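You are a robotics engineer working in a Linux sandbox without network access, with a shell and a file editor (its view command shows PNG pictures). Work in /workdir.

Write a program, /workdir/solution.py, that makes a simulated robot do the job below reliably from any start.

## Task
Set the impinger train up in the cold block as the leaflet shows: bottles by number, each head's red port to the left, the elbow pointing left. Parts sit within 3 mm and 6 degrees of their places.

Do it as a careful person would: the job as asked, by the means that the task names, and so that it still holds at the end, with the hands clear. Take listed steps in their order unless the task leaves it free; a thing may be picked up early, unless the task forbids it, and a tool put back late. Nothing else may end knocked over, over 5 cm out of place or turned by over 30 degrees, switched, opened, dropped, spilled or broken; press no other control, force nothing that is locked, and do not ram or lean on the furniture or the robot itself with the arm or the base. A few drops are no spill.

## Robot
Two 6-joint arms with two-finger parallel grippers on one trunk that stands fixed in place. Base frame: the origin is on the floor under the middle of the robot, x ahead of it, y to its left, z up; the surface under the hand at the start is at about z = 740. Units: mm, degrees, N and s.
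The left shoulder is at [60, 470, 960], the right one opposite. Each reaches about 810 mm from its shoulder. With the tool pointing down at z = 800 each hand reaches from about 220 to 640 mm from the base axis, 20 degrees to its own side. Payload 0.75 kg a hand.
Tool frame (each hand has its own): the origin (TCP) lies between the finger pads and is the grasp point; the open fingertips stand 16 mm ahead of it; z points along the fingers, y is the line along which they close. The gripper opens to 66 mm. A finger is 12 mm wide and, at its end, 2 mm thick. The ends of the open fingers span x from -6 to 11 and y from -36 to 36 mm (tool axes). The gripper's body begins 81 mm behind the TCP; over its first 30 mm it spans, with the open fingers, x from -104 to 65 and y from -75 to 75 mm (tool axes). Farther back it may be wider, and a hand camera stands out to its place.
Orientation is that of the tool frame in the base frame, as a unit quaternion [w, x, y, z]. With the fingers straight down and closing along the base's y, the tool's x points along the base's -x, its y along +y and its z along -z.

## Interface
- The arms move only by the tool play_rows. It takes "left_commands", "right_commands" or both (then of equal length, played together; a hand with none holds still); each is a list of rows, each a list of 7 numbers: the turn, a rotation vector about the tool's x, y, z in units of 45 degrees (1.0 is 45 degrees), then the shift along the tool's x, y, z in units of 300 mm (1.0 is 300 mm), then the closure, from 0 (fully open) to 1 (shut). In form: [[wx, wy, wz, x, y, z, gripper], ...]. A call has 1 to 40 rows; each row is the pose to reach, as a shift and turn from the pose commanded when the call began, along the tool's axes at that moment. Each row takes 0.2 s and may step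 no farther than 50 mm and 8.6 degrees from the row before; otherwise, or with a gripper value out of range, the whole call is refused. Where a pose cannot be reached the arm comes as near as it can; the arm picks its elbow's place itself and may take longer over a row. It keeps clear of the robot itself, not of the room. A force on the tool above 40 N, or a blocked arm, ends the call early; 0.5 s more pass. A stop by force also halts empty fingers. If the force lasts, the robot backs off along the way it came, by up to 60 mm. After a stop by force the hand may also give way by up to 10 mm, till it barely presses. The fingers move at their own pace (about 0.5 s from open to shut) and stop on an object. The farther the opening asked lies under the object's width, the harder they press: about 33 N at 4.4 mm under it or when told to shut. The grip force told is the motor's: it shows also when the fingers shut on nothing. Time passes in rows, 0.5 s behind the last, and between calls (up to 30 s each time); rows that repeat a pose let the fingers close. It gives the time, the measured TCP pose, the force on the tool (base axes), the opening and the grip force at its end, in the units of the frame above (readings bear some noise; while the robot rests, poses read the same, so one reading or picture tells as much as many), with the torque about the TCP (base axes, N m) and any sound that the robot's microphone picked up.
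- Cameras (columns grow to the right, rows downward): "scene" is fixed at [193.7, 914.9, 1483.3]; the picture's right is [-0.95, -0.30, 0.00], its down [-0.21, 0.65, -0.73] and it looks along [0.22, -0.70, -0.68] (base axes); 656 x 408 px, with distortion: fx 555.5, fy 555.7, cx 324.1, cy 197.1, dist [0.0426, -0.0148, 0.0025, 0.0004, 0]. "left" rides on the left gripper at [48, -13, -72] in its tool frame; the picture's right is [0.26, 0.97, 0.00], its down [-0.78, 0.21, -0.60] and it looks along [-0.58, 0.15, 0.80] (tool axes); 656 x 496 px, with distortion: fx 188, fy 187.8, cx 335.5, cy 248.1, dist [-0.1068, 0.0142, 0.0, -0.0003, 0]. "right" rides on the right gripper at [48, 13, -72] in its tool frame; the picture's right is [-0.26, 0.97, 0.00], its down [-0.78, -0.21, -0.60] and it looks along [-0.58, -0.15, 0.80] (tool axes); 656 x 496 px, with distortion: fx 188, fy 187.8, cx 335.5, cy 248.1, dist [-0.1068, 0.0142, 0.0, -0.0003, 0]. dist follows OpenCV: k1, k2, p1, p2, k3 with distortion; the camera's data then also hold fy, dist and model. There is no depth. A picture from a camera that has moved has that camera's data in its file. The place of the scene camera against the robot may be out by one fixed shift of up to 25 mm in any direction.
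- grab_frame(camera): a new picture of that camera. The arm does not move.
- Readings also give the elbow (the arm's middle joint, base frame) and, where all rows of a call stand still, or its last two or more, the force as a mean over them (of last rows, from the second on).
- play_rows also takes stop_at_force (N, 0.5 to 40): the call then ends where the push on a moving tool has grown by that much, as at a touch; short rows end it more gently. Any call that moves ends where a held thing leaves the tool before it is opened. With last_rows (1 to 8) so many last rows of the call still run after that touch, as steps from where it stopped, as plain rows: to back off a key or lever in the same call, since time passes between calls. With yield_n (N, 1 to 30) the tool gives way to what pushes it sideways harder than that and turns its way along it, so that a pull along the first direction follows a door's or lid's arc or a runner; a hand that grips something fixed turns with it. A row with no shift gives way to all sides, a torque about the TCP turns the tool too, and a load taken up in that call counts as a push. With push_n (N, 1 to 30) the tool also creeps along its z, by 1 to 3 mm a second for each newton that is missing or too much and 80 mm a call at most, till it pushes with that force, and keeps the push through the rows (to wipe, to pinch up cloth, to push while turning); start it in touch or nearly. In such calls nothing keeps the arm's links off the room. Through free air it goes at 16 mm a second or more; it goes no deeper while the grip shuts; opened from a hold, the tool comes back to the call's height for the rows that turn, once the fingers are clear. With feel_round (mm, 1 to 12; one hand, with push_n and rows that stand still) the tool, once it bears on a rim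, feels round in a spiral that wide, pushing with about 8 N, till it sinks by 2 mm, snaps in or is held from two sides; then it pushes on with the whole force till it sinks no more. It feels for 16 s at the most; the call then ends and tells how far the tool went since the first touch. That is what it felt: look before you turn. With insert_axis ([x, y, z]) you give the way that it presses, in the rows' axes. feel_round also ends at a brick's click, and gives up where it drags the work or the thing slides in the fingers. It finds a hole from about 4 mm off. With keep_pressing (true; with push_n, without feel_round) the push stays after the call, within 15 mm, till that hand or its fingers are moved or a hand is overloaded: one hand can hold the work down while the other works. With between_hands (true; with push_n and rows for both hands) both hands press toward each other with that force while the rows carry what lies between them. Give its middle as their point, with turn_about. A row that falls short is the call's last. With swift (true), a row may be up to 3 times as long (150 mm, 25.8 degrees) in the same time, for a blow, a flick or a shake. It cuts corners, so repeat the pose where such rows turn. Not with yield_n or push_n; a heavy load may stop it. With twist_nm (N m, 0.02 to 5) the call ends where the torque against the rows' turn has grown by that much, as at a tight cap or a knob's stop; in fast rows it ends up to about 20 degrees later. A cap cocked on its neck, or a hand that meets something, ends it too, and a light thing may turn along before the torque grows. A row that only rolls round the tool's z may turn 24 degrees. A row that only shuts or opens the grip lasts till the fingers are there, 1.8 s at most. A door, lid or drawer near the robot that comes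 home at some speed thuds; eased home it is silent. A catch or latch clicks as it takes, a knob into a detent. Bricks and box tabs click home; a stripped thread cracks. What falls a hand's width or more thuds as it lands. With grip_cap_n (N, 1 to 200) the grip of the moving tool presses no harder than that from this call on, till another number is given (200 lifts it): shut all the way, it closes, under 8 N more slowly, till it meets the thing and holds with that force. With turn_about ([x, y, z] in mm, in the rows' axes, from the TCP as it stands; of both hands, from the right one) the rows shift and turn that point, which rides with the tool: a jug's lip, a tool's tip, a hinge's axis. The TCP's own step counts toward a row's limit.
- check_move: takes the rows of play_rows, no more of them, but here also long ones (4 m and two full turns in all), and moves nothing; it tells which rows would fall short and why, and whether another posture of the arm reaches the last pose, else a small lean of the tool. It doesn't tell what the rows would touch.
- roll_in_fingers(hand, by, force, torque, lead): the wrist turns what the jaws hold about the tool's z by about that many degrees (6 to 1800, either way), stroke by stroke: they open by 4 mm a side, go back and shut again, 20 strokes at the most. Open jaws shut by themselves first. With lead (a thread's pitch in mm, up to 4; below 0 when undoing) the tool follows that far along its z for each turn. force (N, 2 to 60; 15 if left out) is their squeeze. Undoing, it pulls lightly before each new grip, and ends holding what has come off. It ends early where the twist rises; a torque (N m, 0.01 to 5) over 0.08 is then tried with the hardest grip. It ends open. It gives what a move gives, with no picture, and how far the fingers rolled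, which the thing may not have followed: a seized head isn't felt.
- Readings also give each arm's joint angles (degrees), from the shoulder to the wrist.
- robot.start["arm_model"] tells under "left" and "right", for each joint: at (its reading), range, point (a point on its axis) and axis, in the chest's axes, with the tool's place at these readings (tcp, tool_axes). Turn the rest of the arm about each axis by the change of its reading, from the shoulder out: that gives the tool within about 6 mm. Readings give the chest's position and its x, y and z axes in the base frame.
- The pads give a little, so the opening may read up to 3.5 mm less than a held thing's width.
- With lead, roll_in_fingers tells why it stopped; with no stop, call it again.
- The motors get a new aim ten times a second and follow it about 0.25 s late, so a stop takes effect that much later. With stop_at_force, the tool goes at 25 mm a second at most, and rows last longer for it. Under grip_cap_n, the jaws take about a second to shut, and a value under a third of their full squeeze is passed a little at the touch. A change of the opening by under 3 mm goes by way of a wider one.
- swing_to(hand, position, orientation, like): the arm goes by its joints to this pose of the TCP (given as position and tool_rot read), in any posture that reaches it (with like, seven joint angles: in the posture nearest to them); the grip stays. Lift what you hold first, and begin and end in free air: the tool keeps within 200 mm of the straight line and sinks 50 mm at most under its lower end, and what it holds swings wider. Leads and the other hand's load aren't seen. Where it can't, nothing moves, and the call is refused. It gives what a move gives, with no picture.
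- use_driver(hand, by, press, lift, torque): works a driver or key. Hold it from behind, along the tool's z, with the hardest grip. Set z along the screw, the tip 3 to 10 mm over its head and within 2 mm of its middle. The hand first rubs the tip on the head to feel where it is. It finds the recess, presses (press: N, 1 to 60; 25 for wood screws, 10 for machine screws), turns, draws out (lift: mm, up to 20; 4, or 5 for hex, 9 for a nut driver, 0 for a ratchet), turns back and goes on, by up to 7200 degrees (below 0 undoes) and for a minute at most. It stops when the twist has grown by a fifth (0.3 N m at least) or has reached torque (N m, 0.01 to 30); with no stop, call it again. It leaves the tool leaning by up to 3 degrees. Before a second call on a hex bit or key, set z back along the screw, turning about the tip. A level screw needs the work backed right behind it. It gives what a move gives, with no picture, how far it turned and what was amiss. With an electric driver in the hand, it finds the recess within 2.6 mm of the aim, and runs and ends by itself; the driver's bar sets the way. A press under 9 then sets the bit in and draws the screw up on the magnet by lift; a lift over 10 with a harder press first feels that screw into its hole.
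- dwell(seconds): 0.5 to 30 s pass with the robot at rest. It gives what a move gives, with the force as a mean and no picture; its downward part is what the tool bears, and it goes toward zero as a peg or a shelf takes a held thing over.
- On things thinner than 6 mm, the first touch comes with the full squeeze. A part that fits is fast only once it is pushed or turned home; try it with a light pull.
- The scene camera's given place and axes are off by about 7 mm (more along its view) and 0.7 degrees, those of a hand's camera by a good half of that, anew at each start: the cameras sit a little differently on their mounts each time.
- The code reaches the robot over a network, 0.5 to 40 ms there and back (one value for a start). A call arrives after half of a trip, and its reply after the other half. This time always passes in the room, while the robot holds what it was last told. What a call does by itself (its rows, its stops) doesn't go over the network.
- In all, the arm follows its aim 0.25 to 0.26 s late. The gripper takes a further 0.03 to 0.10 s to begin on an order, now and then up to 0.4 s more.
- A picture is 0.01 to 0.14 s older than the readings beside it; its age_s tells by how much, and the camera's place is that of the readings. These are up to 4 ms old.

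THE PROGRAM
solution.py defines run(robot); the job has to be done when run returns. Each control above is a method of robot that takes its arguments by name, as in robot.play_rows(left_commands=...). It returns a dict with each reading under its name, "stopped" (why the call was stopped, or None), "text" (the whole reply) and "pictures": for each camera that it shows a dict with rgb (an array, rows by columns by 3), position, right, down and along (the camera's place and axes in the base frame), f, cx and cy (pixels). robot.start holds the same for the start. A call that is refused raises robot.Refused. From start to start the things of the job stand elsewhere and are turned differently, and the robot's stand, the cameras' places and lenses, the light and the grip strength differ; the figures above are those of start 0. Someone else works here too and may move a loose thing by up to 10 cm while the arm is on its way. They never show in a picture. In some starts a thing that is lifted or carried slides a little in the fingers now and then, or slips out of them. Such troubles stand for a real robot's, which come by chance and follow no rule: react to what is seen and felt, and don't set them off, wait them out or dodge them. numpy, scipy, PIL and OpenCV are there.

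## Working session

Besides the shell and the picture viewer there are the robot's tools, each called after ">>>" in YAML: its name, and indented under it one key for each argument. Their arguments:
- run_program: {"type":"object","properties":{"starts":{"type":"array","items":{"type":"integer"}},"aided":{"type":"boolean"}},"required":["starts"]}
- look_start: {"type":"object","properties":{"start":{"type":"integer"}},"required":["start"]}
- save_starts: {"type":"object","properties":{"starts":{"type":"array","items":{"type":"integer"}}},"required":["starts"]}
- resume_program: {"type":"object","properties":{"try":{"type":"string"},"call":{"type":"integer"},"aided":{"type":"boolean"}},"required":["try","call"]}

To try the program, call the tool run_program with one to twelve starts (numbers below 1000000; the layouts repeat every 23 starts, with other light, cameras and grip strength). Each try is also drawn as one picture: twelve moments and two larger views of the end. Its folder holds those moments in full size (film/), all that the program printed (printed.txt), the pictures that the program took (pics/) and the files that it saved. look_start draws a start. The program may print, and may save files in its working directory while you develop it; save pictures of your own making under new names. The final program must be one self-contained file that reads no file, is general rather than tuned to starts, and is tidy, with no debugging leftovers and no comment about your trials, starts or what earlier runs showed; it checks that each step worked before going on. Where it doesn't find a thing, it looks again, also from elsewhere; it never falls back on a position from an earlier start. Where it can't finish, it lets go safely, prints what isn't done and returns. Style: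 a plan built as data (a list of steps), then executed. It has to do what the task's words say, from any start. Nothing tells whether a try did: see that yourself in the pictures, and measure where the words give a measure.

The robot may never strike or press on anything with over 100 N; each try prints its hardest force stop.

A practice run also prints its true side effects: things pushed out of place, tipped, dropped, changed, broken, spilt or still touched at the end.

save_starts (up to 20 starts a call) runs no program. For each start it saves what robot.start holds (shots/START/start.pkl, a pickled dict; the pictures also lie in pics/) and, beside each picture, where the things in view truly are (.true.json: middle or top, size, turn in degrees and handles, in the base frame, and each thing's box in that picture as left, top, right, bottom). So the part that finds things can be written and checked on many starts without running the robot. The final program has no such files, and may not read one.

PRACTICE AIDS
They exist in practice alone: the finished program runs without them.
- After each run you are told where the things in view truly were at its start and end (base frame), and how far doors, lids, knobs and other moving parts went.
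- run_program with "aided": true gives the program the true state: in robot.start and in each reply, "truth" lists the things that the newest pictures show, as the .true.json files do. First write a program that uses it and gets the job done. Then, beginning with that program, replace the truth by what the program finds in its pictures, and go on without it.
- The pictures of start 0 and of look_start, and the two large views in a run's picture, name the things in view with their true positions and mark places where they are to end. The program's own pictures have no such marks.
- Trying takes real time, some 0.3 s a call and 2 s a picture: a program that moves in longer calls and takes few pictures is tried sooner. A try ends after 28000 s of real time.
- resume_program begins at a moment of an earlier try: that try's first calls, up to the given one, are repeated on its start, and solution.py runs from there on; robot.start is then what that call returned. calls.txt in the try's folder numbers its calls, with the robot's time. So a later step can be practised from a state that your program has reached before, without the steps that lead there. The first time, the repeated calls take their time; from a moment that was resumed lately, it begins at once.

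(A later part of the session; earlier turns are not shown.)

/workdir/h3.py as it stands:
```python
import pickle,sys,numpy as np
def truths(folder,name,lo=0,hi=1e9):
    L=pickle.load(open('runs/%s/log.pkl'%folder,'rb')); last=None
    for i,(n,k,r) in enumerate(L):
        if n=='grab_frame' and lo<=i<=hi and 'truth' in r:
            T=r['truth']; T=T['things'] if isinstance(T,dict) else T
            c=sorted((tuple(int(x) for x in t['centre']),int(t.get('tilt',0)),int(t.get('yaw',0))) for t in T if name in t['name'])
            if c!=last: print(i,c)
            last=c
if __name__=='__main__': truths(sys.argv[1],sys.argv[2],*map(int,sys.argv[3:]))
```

>>> run_program:
  starts: [51,56,73,46,47,48,49,53,57,60,63,64]
  aided: true

```text
start 51: the program ran to its end; ended at 1571 s after 769 calls; force stops 0; side effects: none; picture: runs/032_start51/film.png
truly, at the start (base frame, mm): cold block middle [495.0, 120.0, 763.0], turned -33.0 degrees; red impinger bottle middle [351.0, 469.0, 790.0], turned -179.0 degrees; yellow impinger bottle middle [484.0, 347.0, 790.0], turned -31.0 degrees; green impinger bottle middle [345.0, 307.0, 790.0], turned -52.0 degrees; purple impinger bottle middle [575.0, 347.0, 790.0], turned -61.0 degrees; impinger head middle [288.0, -118.0, 756.0], turned 6.0 degrees; impinger head middle [418.0, -63.0, 758.0], turned -158.0 degrees; impinger head middle [561.0, -80.0, 761.0], turned -60.0 degrees; impinger head middle [609.0, -63.0, 758.0], turned 130.0 degrees; bridge tube middle [718.0, -282.0, 765.0], turned -68.0 degrees; bridge tube middle [532.0, -292.0, 765.0], turned 1.0 degrees; bridge tube middle [376.0, -230.0, 773.0], turned 58.0 degrees; inlet elbow middle [294.0, -315.0, 759.0], turned -53.0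 degrees; drying tube middle [628.0, -350.0, 780.0], turned 125.0 degrees; ice pack middle [597.0, 485.0, 777.0], turned -173.0 degrees; ice pack middle [642.0, 342.0, 777.0], turned -87.0 degrees
truly, at the end (base frame, mm): cold block middle [495.0, 120.0, 763.0], turned -33.0 degrees; red impinger bottle middle [395.0, 158.0, 800.0], turned 156.0 degrees; yellow impinger bottle middle [453.0, 120.0, 800.0], turned 97.0 degrees; green impinger bottle middle [513.0, 82.0, 800.0], turned 4.0 degrees; purple impinger bottle middle [572.0, 44.0, 800.0], turned -9.0 degrees; impinger head middle [454.0, 120.0, 822.0], turned -31.0 degrees; impinger head middle [395.0, 157.0, 822.0], turned -32.0 degrees; impinger head middle [572.0, 44.0, 822.0], turned -33.0 degrees; impinger head middle [513.0, 82.0, 822.0], turned -34.0 degrees; bridge tube middle [542.0, 63.0, 889.0], turned -33.0 degrees; bridge tube middle [424.0, 139.0, 889.0], turned -33.0 degrees; bridge tube middle [484.0, 101.0, 889.0], turned -33.0 degrees; drying tube middle [582.0, 37.0, 904.0], turned -119.0 degrees; ice pack middle [455.0, 186.0, 787.0], turned 147.0 degrees; ice pack middle [573.0, 110.0, 787.0], turned -33.0 degrees
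the head is gone from where it was
head onto bottle 3: the head is not to be seen where it was
the head is gone from where it was
head onto bottle 4: the head has moved
head onto bottle 4: the head is not to be seen where it was
head onto bottle 4: the head has moved
head onto bottle 4: the head has escaped the fingers
the head is gone from where it was
head onto bottle 4: the head has moved
head onto bottle 4: the head has moved
DONE
t 1571.4 cpu 191

start 56: the program ran to its end; ended at 1192 s after 621 calls; force stops 0; side effects: none; picture: runs/032_start56/film.png
truly, at the start (base frame, mm): cold block middle [433.0, 92.0, 763.0], turned -97.0 degrees; red impinger bottle middle [275.0, 381.0, 790.0], turned 140.0 degrees; yellow impinger bottle middle [367.0, 347.0, 790.0], turned -51.0 degrees; green impinger bottle middle [304.0, 202.0, 790.0], turned -174.0 degrees; purple impinger bottle middle [281.0, 464.0, 790.0], turned 84.0 degrees; impinger head middle [363.0, -118.0, 804.0], turned -89.0 degrees; impinger head middle [437.0, -118.0, 804.0], turned -89.0 degrees; impinger head middle [511.0, -117.0, 804.0], turned -89.0 degrees; impinger head middle [626.0, -52.0, 756.0], turned 70.0 degrees; bridge tube middle [361.0, -372.0, 765.0], turned -32.0 degrees; bridge tube middle [290.0, 27.0, 765.0], turned -132.0 degrees; bridge tube middle [421.0, -219.0, 773.0], turned 178.0 degrees; inlet elbow middle [292.0, -217.0, 767.0], turned -95.0 degrees; drying tube middle [590.0, 37.0, 780.0], turned -119.0 degrees; ice pack middle [607.0, 254.0, 777.0], turned -152.0 degrees; ice pack middle [502.0, 360.0, 777.0], turned -119.0 degrees
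truly, at the end (base frame, mm): cold block middle [433.0, 92.0, 763.0], turned -97.0 degrees; red impinger bottle middle [425.0, 199.0, 800.0], turned 44.0 degrees; yellow impinger bottle middle [416.0, 129.0, 800.0], turned -37.0 degrees; green impinger bottle middle [407.0, 60.0, 800.0], turned 75.0 degrees; purple impinger bottle middle [399.0, -10.0, 800.0], turned 102.0 degrees; impinger head middle [426.0, 199.0, 822.0], turned -97.0 degrees; impinger head middle [416.0, 130.0, 822.0], turned -96.0 degrees; impinger head middle [408.0, 60.0, 822.0], turned -97.0 degrees; impinger head middle [399.0, -9.0, 822.0], turned -99.0 degrees; bridge tube middle [412.0, 95.0, 889.0], turned 83.0 degrees; bridge tube middle [421.0, 164.0, 889.0], turned -98.0 degrees; bridge tube middle [403.0, 25.0, 889.0], turned 83.0 degrees; inlet elbow middle [428.0, 220.0, 883.0], turned -96.0 degrees; drying tube middle [397.0, -21.0, 904.0], turned -178.0 degrees; ice pack middle [459.0, 18.0, 787.0], turned 83.0 degrees; ice pack middle [476.0, 157.0, 787.0], turned -97.0 degrees
head onto bottle 2: the head is not to be seen where it was
head onto bottle 4: the head has moved
head onto bottle 4: the head doesn't sit in the fingers as it did
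bridge from head 2 to head 3: the bridge didn't go in
DONE
t 1191.7 cpu 153

start 73: the program ran to its end; ended at 1480 s after 801 calls; force stops 0; side effects: none; picture: runs/032_start73/film.png
truly, at the start (base frame, mm): cold block middle [505.0, 65.0, 763.0], turned -90.0 degrees; red impinger bottle middle [285.0, 237.0, 790.0], turned -31.0 degrees; yellow impinger bottle middle [456.0, 279.0, 790.0], turned -9.0 degrees; green impinger bottle middle [370.0, 183.0, 790.0], turned 19.0 degrees; purple impinger bottle middle [571.0, 465.0, 790.0], turned -142.0 degrees; impinger head middle [297.0, -148.0, 756.0], turned -31.0 degrees; impinger head middle [402.0, -76.0, 754.0], turned 5.0 degrees; impinger head middle [510.0, -160.0, 804.0], turned -90.0 degrees; impinger head middle [638.0, -106.0, 756.0], turned -130.0 degrees; bridge tube middle [322.0, 67.0, 765.0], turned 39.0 degrees; bridge tube middle [621.0, -363.0, 765.0], turned 172.0 degrees; bridge tube middle [581.0, -193.0, 752.0], turned 10.0 degrees; inlet elbow middle [375.0, -368.0, 759.0], turned 13.0 degrees; drying tube middle [724.0, -155.0, 780.0], turned 99.0 degrees; ice pack middle [596.0, 366.0, 777.0], turned 4.0 degrees; ice pack middle [656.0, 182.0, 777.0], turned 108.0 degrees
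truly, at the end (base frame, mm): cold block middle [505.0, 65.0, 763.0], turned -90.0 degrees; red impinger bottle middle [483.0, 170.0, 800.0], turned -76.0 degrees; yellow impinger bottle middle [483.0, 100.0, 800.0], turned 176.0 degrees; green impinger bottle middle [483.0, 30.0, 800.0], turned 80.0 degrees; purple impinger bottle middle [483.0, -40.0, 800.0], turned -101.0 degrees; impinger head middle [484.0, 30.0, 822.0], turned -90.0 degrees; impinger head middle [483.0, 100.0, 822.0], turned -91.0 degrees; impinger head middle [484.0, 170.0, 822.0], turned -91.0 degrees; impinger head middle [483.0, -40.0, 822.0], turned -89.0 degrees; bridge tube middle [483.0, 135.0, 889.0], turned 89.0 degrees; bridge tube middle [483.0, 65.0, 889.0], turned -89.0 degrees; bridge tube middle [483.0, -5.0, 889.0], turned 89.0 degrees; inlet elbow middle [484.0, 191.0, 883.0], turned -90.0 degrees; drying tube middle [484.0, -52.0, 904.0], turned 148.0 degrees; ice pack middle [539.0, 135.0, 787.0], turned -90.0 degrees; ice pack middle [539.0, -5.0, 787.0], turned 90.0 degrees
head onto bottle 1: the head didn't go in
head onto bottle 1: the head didn't go in
head onto bottle 3: the head has moved
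head onto bottle 3: the head has moved
the bridge is gone from where it was
bridge from head 3 to head 4: the bridge is not to be seen where it was
the bridge is gone from where it was
elbow onto head 1: the right arm stopped: stopped in row 11 (right hand): the held thing left the tool; the commanded pose is now the measured one
elbow onto head 1: the elbow has moved
DONE
t 1479.7 cpu 131

start 46: the program ran to its end; ended at 1104 s after 602 calls; force stops 0; side effects: none; picture: runs/032_start46/film.png
truly, at the start (base frame, mm): cold block middle [512.0, 228.0, 763.0], turned -99.0 degrees; red impinger bottle middle [336.0, 455.0, 790.0], turned -123.0 degrees; yellow impinger bottle middle [466.0, 435.0, 790.0], turned -124.0 degrees; green impinger bottle middle [338.0, 361.0, 790.0], turned -171.0 degrees; purple impinger bottle middle [505.0, 575.0, 790.0], turned -113.0 degrees; impinger head middle [357.0, 22.0, 756.0], turned -106.0 degrees; impinger head middle [420.0, -29.0, 804.0], turned -87.0 degrees; impinger head middle [494.0, -25.0, 804.0], turned -87.0 degrees; impinger head middle [609.0, 82.0, 756.0], turned -77.0 degrees; bridge tube middle [369.0, -253.0, 765.0], turned 153.0 degrees; bridge tube middle [531.0, -173.0, 773.0], turned -90.0 degrees; bridge tube middle [634.0, -307.0, 765.0], turned 158.0 degrees; inlet elbow middle [300.0, -191.0, 759.0], turned 34.0 degrees; drying tube middle [528.0, -273.0, 780.0], turned 135.0 degrees; ice pack middle [354.0, 227.0, 777.0], turned 127.0 degrees; ice pack middle [556.0, 477.0, 777.0], turned -142.0 degrees
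truly, at the end (base frame, mm): cold block middle [512.0, 228.0, 763.0], turned -99.0 degrees; red impinger bottle middle [507.0, 335.0, 800.0], turned 151.0 degrees; yellow impinger bottle middle [496.0, 266.0, 800.0], turned 49.0 degrees; green impinger bottle middle [485.0, 197.0, 800.0], turned 89.0 degrees; purple impinger bottle middle [475.0, 128.0, 800.0], turned -21.0 degrees; impinger head middle [474.0, 127.0, 822.0], turned -98.0 degrees; impinger head middle [496.0, 266.0, 822.0], turned -97.0 degrees; impinger head middle [507.0, 335.0, 822.0], turned -95.0 degrees; impinger head middle [485.0, 197.0, 822.0], turned -101.0 degrees; bridge tube middle [502.0, 300.0, 889.0], turned 80.0 degrees; bridge tube middle [491.0, 232.0, 889.0], turned 81.0 degrees; bridge tube middle [480.0, 162.0, 889.0], turned 81.0 degrees; inlet elbow middle [509.0, 356.0, 883.0], turned -100.0 degrees; drying tube middle [472.0, 115.0, 904.0], turned -112.0 degrees; ice pack middle [557.0, 292.0, 787.0], turned 81.0 degrees; ice pack middle [535.0, 154.0, 787.0], turned -99.0 degrees
head onto bottle 4: the left arm stopped: stopped in row 6 (left hand): the held thing left the tool; the commanded pose is now the measured one
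DONE
t 1104.1 cpu 99

start 47: the program ran to its end; ended at 1177 s after 627 calls; force stops 0; side effects: none; picture: runs/032_start47/film.png
truly, at the start (base frame, mm): cold block middle [505.0, 165.0, 763.0], turned -90.0 degrees; red impinger bottle middle [361.0, 435.0, 790.0], turned -89.0 degrees; yellow impinger bottle middle [545.0, 384.0, 790.0], turned -73.0 degrees; green impinger bottle middle [472.0, 360.0, 790.0], turned -62.0 degrees; purple impinger bottle middle [443.0, 491.0, 790.0], turned -81.0 degrees; impinger head middle [341.0, -5.0, 756.0], turned 122.0 degrees; impinger head middle [436.0, -60.0, 804.0], turned -90.0 degrees; impinger head middle [510.0, -60.0, 804.0], turned -90.0 degrees; impinger head middle [618.0, 0.0, 758.0], turned 120.0 degrees; bridge tube middle [583.0, -305.0, 765.0], turned -123.0 degrees; bridge tube middle [348.0, 175.0, 765.0], turned 70.0 degrees; bridge tube middle [407.0, -309.0, 765.0], turned 152.0 degrees; inlet elbow middle [437.0, -251.0, 759.0], turned -106.0 degrees; drying tube middle [687.0, -226.0, 780.0], turned 64.0 degrees; ice pack middle [575.0, 485.0, 777.0], turned 52.0 degrees; ice pack middle [638.0, 135.0, 777.0], turned 136.0 degrees
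truly, at the end (base frame, mm): cold block middle [505.0, 165.0, 763.0], turned -90.0 degrees; red impinger bottle middle [483.0, 270.0, 800.0], turned -152.0 degrees; yellow impinger bottle middle [483.0, 200.0, 800.0], turned 116.0 degrees; green impinger bottle middle [483.0, 130.0, 800.0], turned 97.0 degrees; purple impinger bottle middle [483.0, 60.0, 800.0], turned -65.0 degrees; impinger head middle [484.0, 130.0, 822.0], turned -90.0 degrees; impinger head middle [484.0, 270.0, 822.0], turned -91.0 degrees; impinger head middle [484.0, 200.0, 822.0], turned -90.0 degrees; impinger head middle [484.0, 59.0, 822.0], turned -90.0 degrees; bridge tube middle [484.0, 95.0, 889.0], turned -90.0 degrees; bridge tube middle [484.0, 235.0, 889.0], turned 90.0 degrees; bridge tube middle [484.0, 165.0, 889.0], turned 90.0 degrees; inlet elbow middle [484.0, 291.0, 883.0], turned -91.0 degrees; drying tube middle [483.0, 47.0, 904.0], turned 98.0 degrees; ice pack middle [539.0, 235.0, 787.0], turned -90.0 degrees; ice pack middle [539.0, 95.0, 787.0], turned 90.0 degrees
ice pack into slot 2: the ice pack doesn't sit in the fingers as it did
left out a view: found no clear path for the right arm
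head onto bottle 3: the head has moved
head onto bottle 4: the head is not to be seen where it was
DONE
t 1177.4 cpu 130

start 48: the program ran to its end; ended at 1395 s after 719 calls; force stops 0; side effects: none; picture: runs/032_start48/film.png
truly, at the start (base frame, mm): cold block middle [455.0, 115.0, 763.0], turned -90.0 degrees; red impinger bottle middle [277.0, 316.0, 790.0], turned 21.0 degrees; yellow impinger bottle middle [476.0, 331.0, 790.0], turned -41.0 degrees; green impinger bottle middle [314.0, 145.0, 790.0], turned -156.0 degrees; purple impinger bottle middle [405.0, 449.0, 790.0], turned -24.0 degrees; impinger head middle [323.0, 17.0, 756.0], turned -37.0 degrees; impinger head middle [408.0, -106.0, 804.0], turned -86.0 degrees; impinger head middle [482.0, -101.0, 804.0], turned -86.0 degrees; impinger head middle [569.0, -4.0, 756.0], turned 69.0 degrees; bridge tube middle [396.0, -223.0, 773.0], turned -147.0 degrees; bridge tube middle [574.0, -221.0, 773.0], turned -93.0 degrees; bridge tube middle [540.0, -346.0, 765.0], turned -113.0 degrees; inlet elbow middle [330.0, -143.0, 750.0], turned -126.0 degrees; drying tube middle [627.0, -176.0, 780.0], turned -39.0 degrees; ice pack middle [590.0, 414.0, 777.0], turned 39.0 degrees; ice pack middle [560.0, 283.0, 777.0], turned 107.0 degrees
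truly, at the end (base frame, mm): cold block middle [455.0, 115.0, 763.0], turned -90.0 degrees; red impinger bottle middle [433.0, 220.0, 800.0], turned 3.0 degrees; yellow impinger bottle middle [433.0, 150.0, 800.0], turned 140.0 degrees; green impinger bottle middle [433.0, 80.0, 800.0], turned -112.0 degrees; purple impinger bottle middle [433.0, 10.0, 800.0], turned -19.0 degrees; impinger head middle [433.0, 80.0, 822.0], turned -90.0 degrees; impinger head middle [433.0, 220.0, 822.0], turned -88.0 degrees; impinger head middle [433.0, 151.0, 822.0], turned -90.0 degrees; impinger head middle [432.0, 11.0, 822.0], turned -89.0 degrees; bridge tube middle [432.0, 46.0, 889.0], turned 90.0 degrees; bridge tube middle [433.0, 115.0, 889.0], turned -90.0 degrees; bridge tube middle [433.0, 185.0, 889.0], turned -90.0 degrees; inlet elbow middle [433.0, 242.0, 883.0], turned -90.0 degrees; drying tube middle [433.0, -1.0, 904.0], turned -2.0 degrees; ice pack middle [489.0, 186.0, 787.0], turned 90.0 degrees; ice pack middle [489.0, 45.0, 787.0], turned -90.0 degrees
head onto bottle 3: the head is not to be seen where it was
head onto bottle 3: the head doesn't sit in the fingers as it did
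head onto bottle 4: the head doesn't sit in the fingers as it did
the elbow is gone from where it was
the elbow is gone from where it was
bridge from head 1 to head 2: the bridge didn't go in
bridge from head 1 to head 2: the bridge didn't go in
bridge from head 2 to head 3: the bridge didn't go in
bridge from head 2 to head 3: the bridge didn't go in
DONE
t 1394.6 cpu 165

start 49: the program ran to its end; ended at 1261 s after 615 calls; force stops 1, the hardest at 44 N; side effects: none; picture: runs/032_start49/film.png
truly, at the start (base frame, mm): cold block middle [533.0, 145.0, 763.0], turned 92.0 degrees; red impinger bottle middle [321.0, 398.0, 790.0], turned 127.0 degrees; yellow impinger bottle middle [414.0, 324.0, 790.0], turned -114.0 degrees; green impinger bottle middle [324.0, 307.0, 790.0], turned -59.0 degrees; purple impinger bottle middle [443.0, 401.0, 790.0], turned 139.0 degrees; impinger head middle [378.0, 36.0, 756.0], turned 88.0 degrees; impinger head middle [436.0, -60.0, 804.0], turned -90.0 degrees; impinger head middle [510.0, -60.0, 804.0], turned -90.0 degrees; impinger head middle [646.0, -84.0, 756.0], turned 102.0 degrees; bridge tube middle [518.0, -149.0, 773.0], turned -30.0 degrees; bridge tube middle [390.0, -327.0, 765.0], turned -150.0 degrees; bridge tube middle [713.0, -221.0, 765.0], turned -5.0 degrees; inlet elbow middle [360.0, -177.0, 767.0], turned 58.0 degrees; drying tube middle [485.0, -261.0, 780.0], turned 157.0 degrees; ice pack middle [547.0, 467.0, 777.0], turned -140.0 degrees; ice pack middle [650.0, 343.0, 777.0], turned 79.0 degrees
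truly, at the end (base frame, mm): cold block middle [533.0, 144.0, 763.0], turned 92.0 degrees; red impinger bottle middle [558.0, 41.0, 800.0], turned 173.0 degrees; yellow impinger bottle middle [556.0, 111.0, 800.0], turned -48.0 degrees; green impinger bottle middle [553.0, 180.0, 800.0], turned -121.0 degrees; purple impinger bottle middle [551.0, 251.0, 800.0], turned 111.0 degrees; impinger head middle [558.0, 41.0, 822.0], turned 98.0 degrees; impinger head middle [555.0, 111.0, 822.0], turned 91.0 degrees; impinger head middle [553.0, 180.0, 822.0], turned 92.0 degrees; impinger head middle [477.0, -531.0, 786.0], turned 120.0 degrees; bridge tube middle [518.0, -149.0, 773.0], turned -30.0 degrees; bridge tube middle [390.0, -327.0, 765.0], turned -150.0 degrees; bridge tube middle [713.0, -221.0, 765.0], turned -5.0 degrees; inlet elbow middle [360.0, -177.0, 767.0], turned 58.0 degrees; drying tube middle [485.0, -261.0, 780.0], turned 157.0 degrees; ice pack middle [501.0, 74.0, 787.0], turned -88.0 degrees; ice pack middle [496.0, 214.0, 787.0], turned 92.0 degrees
ice pack into slot 1: the ice pack doesn't sit in the fingers as it did
ice pack into slot 2: the ice pack doesn't sit right
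ice pack into slot 2: the left arm stopped: stopped in row 5 (left hand): the force on the tool passed its limit at 44 N (the readings are from after the stop); the commanded pose is now the measured one
ice pack into slot 2: the ice pack has moved
head onto bottle 4: the head doesn't sit in the fingers as it did
head onto bottle 4: the head has escaped the fingers
head onto bottle 4: the head has escaped the fingers
head onto bottle 4: the head has escaped the fingers
head onto bottle 4: the head has escaped the fingers
head onto bottle 4: the head has moved
head onto bottle 4: the head has escaped the fingers
head onto bottle 4: the head has escaped the fingers
END gave up on this: head onto bottle 4
['head onto bottle 4', 'bridge from head 1 to head 2', 'bridge from head 2 to head 3', 'bridge from head 3 to head 4', 'elbow onto head 1', 'drying tube onto head 4']
t 1261.0 cpu 138

start 53: the program ran to its end; ended at 858 s after 507 calls; force stops 0; side effects: none; picture: runs/032_start53/film.png
truly, at the start (base frame, mm): cold block middle [479.0, 155.0, 763.0], turned -85.0 degrees; red impinger bottle middle [285.0, 488.0, 790.0], turned 122.0 degrees; yellow impinger bottle middle [353.0, 366.0, 790.0], turned -159.0 degrees; green impinger bottle middle [280.0, 370.0, 790.0], turned -168.0 degrees; purple impinger bottle middle [510.0, 543.0, 790.0], turned 99.0 degrees; impinger head middle [364.0, -12.0, 758.0], turned 180.0 degrees; impinger head middle [389.0, -69.0, 804.0], turned -92.0 degrees; impinger head middle [463.0, -72.0, 804.0], turned -92.0 degrees; impinger head middle [537.0, -75.0, 804.0], turned -92.0 degrees; bridge tube middle [495.0, -304.0, 765.0], turned -163.0 degrees; bridge tube middle [482.0, -242.0, 765.0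], turned 144.0 degrees; bridge tube middle [284.0, 49.0, 765.0], turned 51.0 degrees; inlet elbow middle [275.0, -277.0, 747.0], turned 87.0 degrees; drying tube middle [391.0, -181.0, 788.0], turned 3.0 degrees; ice pack middle [329.0, 227.0, 777.0], turned 100.0 degrees; ice pack middle [555.0, 430.0, 777.0], turned -95.0 degrees
truly, at the end (base frame, mm): cold block middle [479.0, 155.0, 763.0], turned -85.0 degrees; red impinger bottle middle [448.0, 258.0, 800.0], turned 177.0 degrees; yellow impinger bottle middle [454.0, 188.0, 800.0], turned -111.0 degrees; green impinger bottle middle [460.0, 118.0, 800.0], turned -177.0 degrees; purple impinger bottle middle [466.0, 49.0, 800.0], turned 136.0 degrees; impinger head middle [466.0, 49.0, 822.0], turned -85.0 degrees; impinger head middle [448.0, 257.0, 822.0], turned -85.0 degrees; impinger head middle [454.0, 188.0, 822.0], turned -86.0 degrees; impinger head middle [460.0, 119.0, 822.0], turned -87.0 degrees; bridge tube middle [457.0, 153.0, 889.0], turned -84.0 degrees; bridge tube middle [463.0, 84.0, 889.0], turned 95.0 degrees; bridge tube middle [451.0, 223.0, 889.0], turned 95.0 degrees; inlet elbow middle [446.0, 279.0, 883.0], turned -85.0 degrees; drying tube middle [468.0, 37.0, 904.0], turned -65.0 degrees; ice pack middle [506.0, 227.0, 787.0], turned 95.0 degrees; ice pack middle [518.0, 88.0, 787.0], turned 95.0 degrees
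bridge from head 2 to head 3: the bridge didn't go in
DONE
t 858.0 cpu 94

start 57: the program ran to its end; ended at 912 s after 513 calls; force stops 0; side effects: none; picture: runs/032_start57/film.png
truly, at the start (base frame, mm): cold block middle [502.0, -39.0, 763.0], turned -86.0 degrees; red impinger bottle middle [395.0, 417.0, 790.0], turned 2.0 degrees; yellow impinger bottle middle [578.0, 180.0, 790.0], turned -114.0 degrees; green impinger bottle middle [376.0, 183.0, 790.0], turned -135.0 degrees; purple impinger bottle middle [473.0, 348.0, 790.0], turned 18.0 degrees; impinger head middle [327.0, -194.0, 756.0], turned -109.0 degrees; impinger head middle [425.0, -255.0, 804.0], turned -90.0 degrees; impinger head middle [499.0, -255.0, 804.0], turned -90.0 degrees; impinger head middle [573.0, -256.0, 804.0], turned -90.0 degrees; bridge tube middle [673.0, -295.0, 765.0], turned -100.0 degrees; bridge tube middle [614.0, -161.0, 765.0], turned -79.0 degrees; bridge tube middle [732.0, -382.0, 765.0], turned -95.0 degrees; inlet elbow middle [348.0, -459.0, 759.0], turned 75.0 degrees; drying tube middle [571.0, -323.0, 788.0], turned -109.0 degrees; ice pack middle [299.0, -48.0, 777.0], turned 107.0 degrees; ice pack middle [553.0, 347.0, 777.0], turned -109.0 degrees
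truly, at the end (base frame, mm): cold block middle [502.0, -39.0, 763.0], turned -86.0 degrees; red impinger bottle middle [472.0, 64.0, 800.0], turned 61.0 degrees; yellow impinger bottle middle [477.0, -6.0, 800.0], turned -90.0 degrees; green impinger bottle middle [483.0, -76.0, 800.0], turned -160.0 degrees; purple impinger bottle middle [488.0, -146.0, 800.0], turned 137.0 degrees; impinger head middle [489.0, -145.0, 822.0], turned -86.0 degrees; impinger head middle [483.0, -76.0, 822.0], turned -86.0 degrees; impinger head middle [478.0, -6.0, 822.0], turned -86.0 degrees; impinger head middle [472.0, 64.0, 822.0], turned -85.0 degrees; bridge tube middle [481.0, -41.0, 889.0], turned -85.0 degrees; bridge tube middle [486.0, -111.0, 889.0], turned -86.0 degrees; bridge tube middle [475.0, 29.0, 889.0], turned -86.0 degrees; inlet elbow middle [470.0, 85.0, 883.0], turned -84.0 degrees; drying tube middle [489.0, -157.0, 904.0], turned -98.0 degrees; ice pack middle [541.0, -106.0, 787.0], turned 94.0 degrees; ice pack middle [531.0, 33.0, 787.0], turned -86.0 degrees
ice pack into slot 2: the ice pack doesn't sit in the fingers as it did
bridge from head 2 to head 3: the bridge didn't go in
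DONE
t 911.5 cpu 101

start 60: the program ran to its end; ended at 1219 s after 647 calls; force stops 0; side effects: none; picture: runs/032_start60/film.png
truly, at the start (base frame, mm): cold block middle [505.0, -35.0, 763.0], turned -90.0 degrees; red impinger bottle middle [304.0, 217.0, 790.0], turned 55.0 degrees; yellow impinger bottle middle [393.0, 162.0, 790.0], turned 122.0 degrees; green impinger bottle middle [387.0, 31.0, 790.0], turned -114.0 degrees; purple impinger bottle middle [513.0, 241.0, 790.0], turned -69.0 degrees; impinger head middle [362.0, -260.0, 804.0], turned -90.0 degrees; impinger head middle [409.0, -176.0, 756.0], turned -172.0 degrees; impinger head middle [510.0, -260.0, 804.0], turned -90.0 degrees; impinger head middle [651.0, -189.0, 763.0], turned -73.0 degrees; bridge tube middle [746.0, -309.0, 765.0], turned -99.0 degrees; bridge tube middle [306.0, -123.0, 765.0], turned 94.0 degrees; bridge tube middle [723.0, -400.0, 765.0], turned -65.0 degrees; inlet elbow middle [289.0, -406.0, 759.0], turned -13.0 degrees; drying tube middle [485.0, -311.0, 754.0], turned 173.0 degrees; ice pack middle [655.0, -62.0, 777.0], turned 78.0 degrees; ice pack middle [608.0, 364.0, 777.0], turned 116.0 degrees
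truly, at the end (base frame, mm): cold block middle [505.0, -35.0, 763.0], turned -90.0 degrees; red impinger bottle middle [483.0, 70.0, 800.0], turned 72.0 degrees; yellow impinger bottle middle [483.0, 0.0, 800.0], turned 142.0 degrees; green impinger bottle middle [483.0, -70.0, 800.0], turned -143.0 degrees; purple impinger bottle middle [483.0, -139.0, 800.0], turned -178.0 degrees; impinger head middle [483.0, 70.0, 822.0], turned -89.0 degrees; impinger head middle [483.0, -70.0, 822.0], turned -90.0 degrees; impinger head middle [483.0, 0.0, 822.0], turned -90.0 degrees; impinger head middle [484.0, -140.0, 822.0], turned -89.0 degrees; bridge tube middle [484.0, -105.0, 889.0], turned -90.0 degrees; bridge tube middle [483.0, 35.0, 889.0], turned 90.0 degrees; bridge tube middle [483.0, -35.0, 889.0], turned -90.0 degrees; inlet elbow middle [482.0, 91.0, 883.0], turned -86.0 degrees; drying tube middle [484.0, -152.0, 904.0], turned 3.0 degrees; ice pack middle [539.0, -105.0, 787.0], turned 91.0 degrees; ice pack middle [539.0, 34.0, 787.0], turned 90.0 degrees
ice pack into slot 2: the ice pack doesn't sit in the fingers as it did
left out a view: found no clear path for the left arm
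the drying tube is gone from where it was
DONE
t 1218.6 cpu 124

start 63: the program ran to its end; ended at 913 s after 517 calls; force stops 0; side effects: none; picture: runs/032_start63/film.png
truly, at the start (base frame, mm): cold block middle [459.0, -112.0, 763.0], turned 173.0 degrees; red impinger bottle middle [333.0, 285.0, 790.0], turned -130.0 degrees; yellow impinger bottle middle [490.0, 120.0, 790.0], turned -88.0 degrees; green impinger bottle middle [331.0, 144.0, 790.0], turned 159.0 degrees; purple impinger bottle middle [504.0, 182.0, 790.0], turned -80.0 degrees; impinger head middle [362.0, -260.0, 804.0], turned -90.0 degrees; impinger head middle [436.0, -260.0, 804.0], turned -90.0 degrees; impinger head middle [510.0, -260.0, 804.0], turned -90.0 degrees; impinger head middle [687.0, -270.0, 752.0], turned -119.0 degrees; bridge tube middle [597.0, -362.0, 773.0], turned 19.0 degrees; bridge tube middle [687.0, -339.0, 765.0], turned 6.0 degrees; bridge tube middle [402.0, -454.0, 765.0], turned 128.0 degrees; inlet elbow middle [289.0, -325.0, 759.0], turned -47.0 degrees; drying tube middle [556.0, -488.0, 780.0], turned 142.0 degrees; ice pack middle [399.0, 51.0, 777.0], turned -136.0 degrees; ice pack middle [434.0, 363.0, 777.0], turned -133.0 degrees
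truly, at the end (base frame, mm): cold block middle [459.0, -112.0, 763.0], turned 173.0 degrees; red impinger bottle middle [565.0, -104.0, 800.0], turned 171.0 degrees; yellow impinger bottle middle [496.0, -95.0, 800.0], turned -173.0 degrees; green impinger bottle middle [427.0, -86.0, 800.0], turned -162.0 degrees; purple impinger bottle middle [358.0, -77.0, 800.0], turned 15.0 degrees; impinger head middle [496.0, -95.0, 822.0], turned 173.0 degrees; impinger head middle [428.0, -86.0, 822.0], turned 174.0 degrees; impinger head middle [566.0, -103.0, 822.0], turned 173.0 degrees; impinger head middle [358.0, -78.0, 822.0], turned 174.0 degrees; bridge tube middle [531.0, -99.0, 889.0], turned -6.0 degrees; bridge tube middle [393.0, -82.0, 889.0], turned -7.0 degrees; bridge tube middle [462.0, -91.0, 889.0], turned -8.0 degrees; inlet elbow middle [586.0, -106.0, 883.0], turned 171.0 degrees; drying tube middle [346.0, -76.0, 904.0], turned -157.0 degrees; ice pack middle [524.0, -155.0, 787.0], turned 173.0 degrees; ice pack middle [384.0, -138.0, 787.0], turned -7.0 degrees
DONE
t 913.3 cpu 96

start 64: the program ran to its end; ended at 914 s after 533 calls; force stops 0; side effects: none; picture: runs/032_start64/film.png
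truly, at the start (base frame, mm): cold block middle [486.0, 14.0, 763.0], turned -90.0 degrees; red impinger bottle middle [419.0, 465.0, 790.0], turned 21.0 degrees; yellow impinger bottle middle [498.0, 223.0, 790.0], turned 24.0 degrees; green impinger bottle middle [414.0, 255.0, 790.0], turned -130.0 degrees; purple impinger bottle middle [510.0, 371.0, 790.0], turned -20.0 degrees; impinger head middle [319.0, -170.0, 756.0], turned 120.0 degrees; impinger head middle [432.0, -216.0, 804.0], turned -83.0 degrees; impinger head middle [506.0, -207.0, 804.0], turned -83.0 degrees; impinger head middle [647.0, -87.0, 756.0], turned -161.0 degrees; bridge tube middle [403.0, -309.0, 773.0], turned -72.0 degrees; bridge tube middle [489.0, -494.0, 765.0], turned -158.0 degrees; bridge tube middle [729.0, -204.0, 765.0], turned 65.0 degrees; inlet elbow middle [328.0, -325.0, 767.0], turned -6.0 degrees; drying tube middle [594.0, -402.0, 780.0], turned 49.0 degrees; ice pack middle [614.0, 303.0, 777.0], turned 9.0 degrees; ice pack middle [358.0, 154.0, 777.0], turned 157.0 degrees
truly, at the end (base frame, mm): cold block middle [483.0, 18.0, 763.0], turned -90.0 degrees; red impinger bottle middle [461.0, 122.0, 800.0], turned -5.0 degrees; yellow impinger bottle middle [461.0, 52.0, 800.0], turned -7.0 degrees; green impinger bottle middle [461.0, -17.0, 800.0], turned -116.0 degrees; purple impinger bottle middle [462.0, -88.0, 800.0], turned 45.0 degrees; impinger head middle [462.0, -88.0, 822.0], turned -90.0 degrees; impinger head middle [461.0, 122.0, 822.0], turned -89.0 degrees; impinger head middle [461.0, 53.0, 822.0], turned -90.0 degrees; impinger head middle [461.0, -17.0, 822.0], turned -90.0 degrees; bridge tube middle [461.0, 18.0, 889.0], turned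 -90.0 degrees; bridge tube middle [461.0, 87.0, 889.0], turned -90.0 degrees; bridge tube middle [462.0, -52.0, 889.0], turned 91.0 degrees; inlet elbow middle [461.0, 144.0, 883.0], turned -91.0 degrees; drying tube middle [462.0, -100.0, 904.0], turned -146.0 degrees; ice pack middle [516.0, 88.0, 787.0], turned -90.0 degrees; ice pack middle [518.0, -52.0, 787.0], turned -89.0 degrees
head onto bottle 3: the head is not to be seen where it was
DONE
t 913.7 cpu 95
```

```bash
cd /workdir && export OMP_NUM_THREADS=1 && python h3.py 032_start51 "elbow" 600 800 | tail -5; echo; awk '/head onto bottle 4/{f=1} f' runs/032_start49/diary.txt | grep -v "trim" | cut -c1-170 | head -90; python h3.py 032_start49 "impinger head" 380 620 | cut -c1-200 | tail -22
```

```text
715 [((419, -84, 904), 33, -100)]
719 [((376, 167, 918), 2, -32)]
721 [((378, 168, 903), 0, -33)]
726 [((379, 168, 884), 1, -32)]
729 [((377, 169, 883), 0, -32)]

1038.2 #512 ===== head onto bottle 4 cpu 122
1038.2 #512 route 12.2 right h4 o13 > left h0 o58 [671. -91. 760.] tilt 78 pitch 47 skew 0 [ 0.  0. 97.]
1051.3 #516   look colk:0.98/61(1.3,0.1) head:0.78/153(0.2,0.3)
1053.3 #518   look colk:0.85/34(0.8,0.0) head:?0.47/117(0.0,0.0)
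1057.5 #520   shut 6 5.6
1060.0 #522   look *head:NO0.29/70(0.0,0.0) colk:1.00/60(0.7,0.1)
1060.0 #522 TROUBLE in do the head doesn't sit in the fingers as it did
1062.3 #523   shut 0 5.6
1065.2 #524 confirm head
1069.8 #526   look colk:0.98/190(0.8,0.1) rack:NO0.28/173(0.0,0.0) *head:NO0.12/80(0.0,0.0)
1073.9 #528   look colk:?1.00/7(0.0,0.0) *head:NO0.05/126(0.0,0.0)
1084.8 #531   look colk:0.98/64(0.6,0.1) *head:NO0.16/124(0.0,0.0)
1096.8 #534   look colk:0.96/251(0.2,0.1) *head:NO0.23/29(0.0,0.0)
1096.8 #534 put_down
1119.6 #543   look head:?0.49/185(0.0,0.0)
1119.6 #543 ===== head onto bottle 4 cpu 127
1119.6 #543 confirm head
1125.1 #545   look head:NO0.24/199(0.0,0.0)
1127.4 #547   look head:0.71/97(19.3,79.9)
1127.4 #547 route 5.8 right h5 o20 > left h0 o58 [ 437. -553.  751.] tilt 161 pitch 26 skew 0 [ 0.  0. 55.]
1133.5 #549   look head:NO0.30/193(0.0,0.0)
1135.6 #551   look head:NO0.21/180(0.0,0.0)
1141.0 #554   shut 6 0.2
1142.3 #555 TROUBLE in do the head has escaped the fingers
1144.5 #556 ===== head onto bottle 4 cpu 129
1144.5 #556 confirm head
1147.3 #558   look head:0.80/87(11.1,23.2)
1147.3 #558 route 6.1 right h4 o20 > left h0 o58 [ 441. -547.  756.] tilt 173 pitch 23 skew 0 [ 0.  0. 55.]
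1153.4 #560   look head:NO0.35/199(0.0,0.0)
1155.4 #562   look head:0.75/161(3.9,10.5)
1164.3 #564   shut 6 0.0
1165.6 #565 TROUBLE in do the head has escaped the fingers
1167.6 #566 ===== head onto bottle 4 cpu 131
1167.6 #566 confirm head
1173.1 #568   look head:0.85/88(4.1,8.1)
1173.1 #568 route 6.1 right h4 o20 > left h0 o58 [ 442. -549.  757.] tilt 169 pitch 20 skew 0 [ 0.  0. 55.]
1178.6 #570   look head:?0.59/194(0.0,0.0)
1180.5 #572   look head:?0.44/185(0.0,0.0)
1184.2 #574   shut 6 0.2
1185.8 #575 TROUBLE in do the head has escaped the fingers
1187.7 #576 ===== head onto bottle 4 cpu 132
1187.7 #576 confirm head
1192.6 #578   look head:0.90/87(8.6,4.3)
1192.6 #578 route 6.1 right h5 o20 > left h0 o58 [ 450. -550.  759.] tilt 169 pitch 20 skew 0 [ 0.  0. 55.]
1197.0 #580   look head:?0.41/190(0.0,0.0)
1199.0 #582   look head:NO0.34/194(0.0,0.0)
1202.5 #584   shut 6 0.1
1203.8 #585 TROUBLE in do the head has escaped the fingers
1205.7 #586 ===== head onto bottle 4 cpu 134
1205.7 #586 confirm head
1209.7 #588   look head:0.91/88(1.8,4.2)
1209.7 #588 route 6.1 right h4 o20 > left h0 o58 [ 451. -551.  760.] tilt 169 pitch 27 skew 0 [ 0.  0. 55.]
1216.1 #590   look head:?0.41/199(0.0,0.0)
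1217.9 #592   look head:0.76/194(2.5,42.7)
1217.9 #592 TROUBLE in do the head has moved
1219.7 #593 ===== head onto bottle 4 cpu 135
1219.7 #593 route 6.1 right h4 o20 > left h0 o58 [ 450. -550.  759.] tilt 173 pitch 23 skew 0 [ 0.  0. 55.]
1224.8 #595   look head:NO0.37/192(0.0,0.0)
1230.6 #599   look head:NO0.29/194(0.0,0.0)
1236.6 #602   shut 6 0.0
1237.9 #603 TROUBLE in do the head has escaped the fingers
1239.8 #604 ===== head onto bottle 4 cpu 136
1239.8 #604 confirm head
1244.4 #606   look head:0.91/86(4.6,6.7)
1244.4 #606 route 6.8 right h5 o20 > left h0 o58 [ 451. -551.  760.] tilt 169 pitch 23 skew 0 [ 0.  0. 55.]
1249.4 #608   look head:?0.51/116(0.0,0.0)
1251.3 #610   look head:?0.62/87(0.0,0.0)
1255.0 #612   shut 6 0.0
1256.3 #613 TROUBLE in do the head has escaped the fingers
453 [((510, -60, 804), 0, -90), ((556, 112, 855), 2, 89), ((558, 41, 822), 0, 98), ((646, -84, 756), 79, 102)]
456 [((510, -60, 804), 0, -90), ((557, 109, 838), 1, 90), ((558, 41, 822), 0, 98), ((646, -84, 756), 79, 102)]
462 [((510, -60, 804), 0, -90), ((557, 109, 823), 2, 91), ((558, 41, 822), 0, 98), ((646, -84, 756), 79, 102)]
465 [((510, -60, 804), 0, -90), ((555, 111, 822), 0, 91), ((558, 41, 822), 0, 98), ((646, -84, 756), 79, 102)]
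478 [((508, -62, 910), 1, -91), ((555, 111, 822), 0, 91), ((558, 41, 822), 0, 98), ((646, -84, 756), 79, 102)]
480 [((444, 113, 946), 34, 26), ((555, 111, 822), 0, 91), ((558, 41, 822), 0, 98), ((646, -84, 756), 79, 102)]
482 [((443, 113, 947), 34, 26), ((555, 111, 822), 0, 91), ((558, 41, 822), 0, 98), ((646, -84, 756), 79, 102)]
486 [((443, 113, 948), 34, 26), ((555, 111, 822), 0, 91), ((558, 41, 822), 0, 98), ((646, -84, 756), 79, 102)]
492 [((443, 113, 949), 34, 26), ((555, 111, 822), 0, 91), ((558, 41, 822), 0, 98), ((646, -84, 756), 79, 102)]
495 [((555, 111, 822), 0, 91), ((555, 187, 919), 0, 92), ((558, 41, 822), 0, 98), ((646, -84, 756), 79, 102)]
497 [((554, 184, 906), 2, 92), ((555, 111, 822), 0, 91), ((558, 41, 822), 0, 98), ((646, -84, 756), 79, 102)]
500 [((554, 182, 856), 2, 92), ((555, 111, 822), 0, 91), ((558, 41, 822), 0, 98), ((646, -84, 756), 79, 102)]
503 [((555, 111, 822), 0, 91), ((555, 180, 838), 2, 92), ((558, 41, 822), 0, 98), ((646, -84, 756), 79, 102)]
509 [((555, 111, 822), 0, 91), ((556, 179, 824), 2, 92), ((558, 41, 822), 0, 98), ((646, -84, 756), 79, 102)]
512 [((553, 180, 822), 0, 92), ((555, 111, 822), 0, 91), ((558, 41, 822), 0, 98), ((646, -84, 756), 79, 102)]
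522 [((553, 180, 822), 0, 92), ((555, 111, 822), 0, 91), ((558, 41, 822), 0, 98), ((644, -93, 828), 138, -98)]
526 [((408, -53, 1009), 153, -50), ((553, 180, 822), 0, 92), ((555, 111, 822), 0, 91), ((558, 41, 822), 0, 98)]
531 [((407, -53, 1010), 153, -50), ((553, 180, 822), 0, 92), ((555, 111, 822), 0, 91), ((558, 41, 822), 0, 98)]
534 [((407, -53, 1011), 153, -50), ((553, 180, 822), 0, 92), ((555, 111, 822), 0, 91), ((558, 41, 822), 0, 98)]
543 [((467, -528, 786), 144, 119), ((553, 180, 822), 0, 92), ((555, 111, 822), 0, 91), ((558, 41, 822), 0, 98)]
568 [((469, -529, 786), 144, 120), ((553, 180, 822), 0, 92), ((555, 111, 822), 0, 91), ((558, 41, 822), 0, 98)]
578 [((477, -531, 786), 144, 120), ((553, 180, 822), 0, 92), ((555, 111, 822), 0, 91), ((558, 41, 822), 0, 98)]
```

```bash
cd /workdir && ls && wc -l src/*.py
```

```text
a1.py
a10.py
a2.py
a3.py
a4.py
a5.py
a6.py
a7.py
a8.py
a9.py
all1.sh
all2.sh
all3.sh
b1.py
b2.py
b3.py
b4.py
b5.py
b6.py
ba.py
base.py
build.py
c1.py
c2.py
c3.py
c4.py
c5.py
c6.py
c7.py
cam.py
dd.sh
dims.py
dv.py
e.py
e2.py
e3.py
ed.py
f1.py
f2.py
f3.py
f4.py
g1.py
g2.py
g3.py
h1.py
h2.py
h3.py
k1.py
layouts.pkl
lib.py
lk.py
mk.py
mount.pkl
p1.py
p2.py
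pics
runs
sc.py
scenes
shots
shots007.pkl
sl.py
solution.py
src
src_ctx5
src_ctx6
src_ctx7
src_ctx8
src_ctx9
start0
t1.py
t2.py
t3.py
t4.py
t5.py
t6.py
t7.py
t8.py
tr.py
u1.py
u2.py
u3.py
u4.py
unused.py
v
views007.pkl
vis0.py
w1.py
w10.py
w11.py
w12.py
w13.py
w14.py
w15.py
w16.py
w17.py
w18.py
w19.py
w2.py
w20.py
w21.py
w22.py
w23.py
w24.py
w25.py
w3.py
w4.py
w5.py
w6.py
w7.py
w8.py
w9.py
y1.py
    98 src/dev_job.py
    40 src/dev_noise.py
    33 src/dev_rec.py
    13 src/dev_survey.py
    58 src/dev_x1.py
    15 src/dev_x2.py
   169 src/s1_geom.py
   183 src/s2_shapes.py
   260 src/s3_vision.py
   147 src/s4_models.py
   147 src/s5_belief.py
   217 src/s6_arms.py
   210 src/s7_search.py
   219 src/s8_eyes.py
   189 src/s90_room.py
   524 src/s91_planner.py
    49 src/s92_plan.py
   694 src/s93_job.py
  3265 total
```

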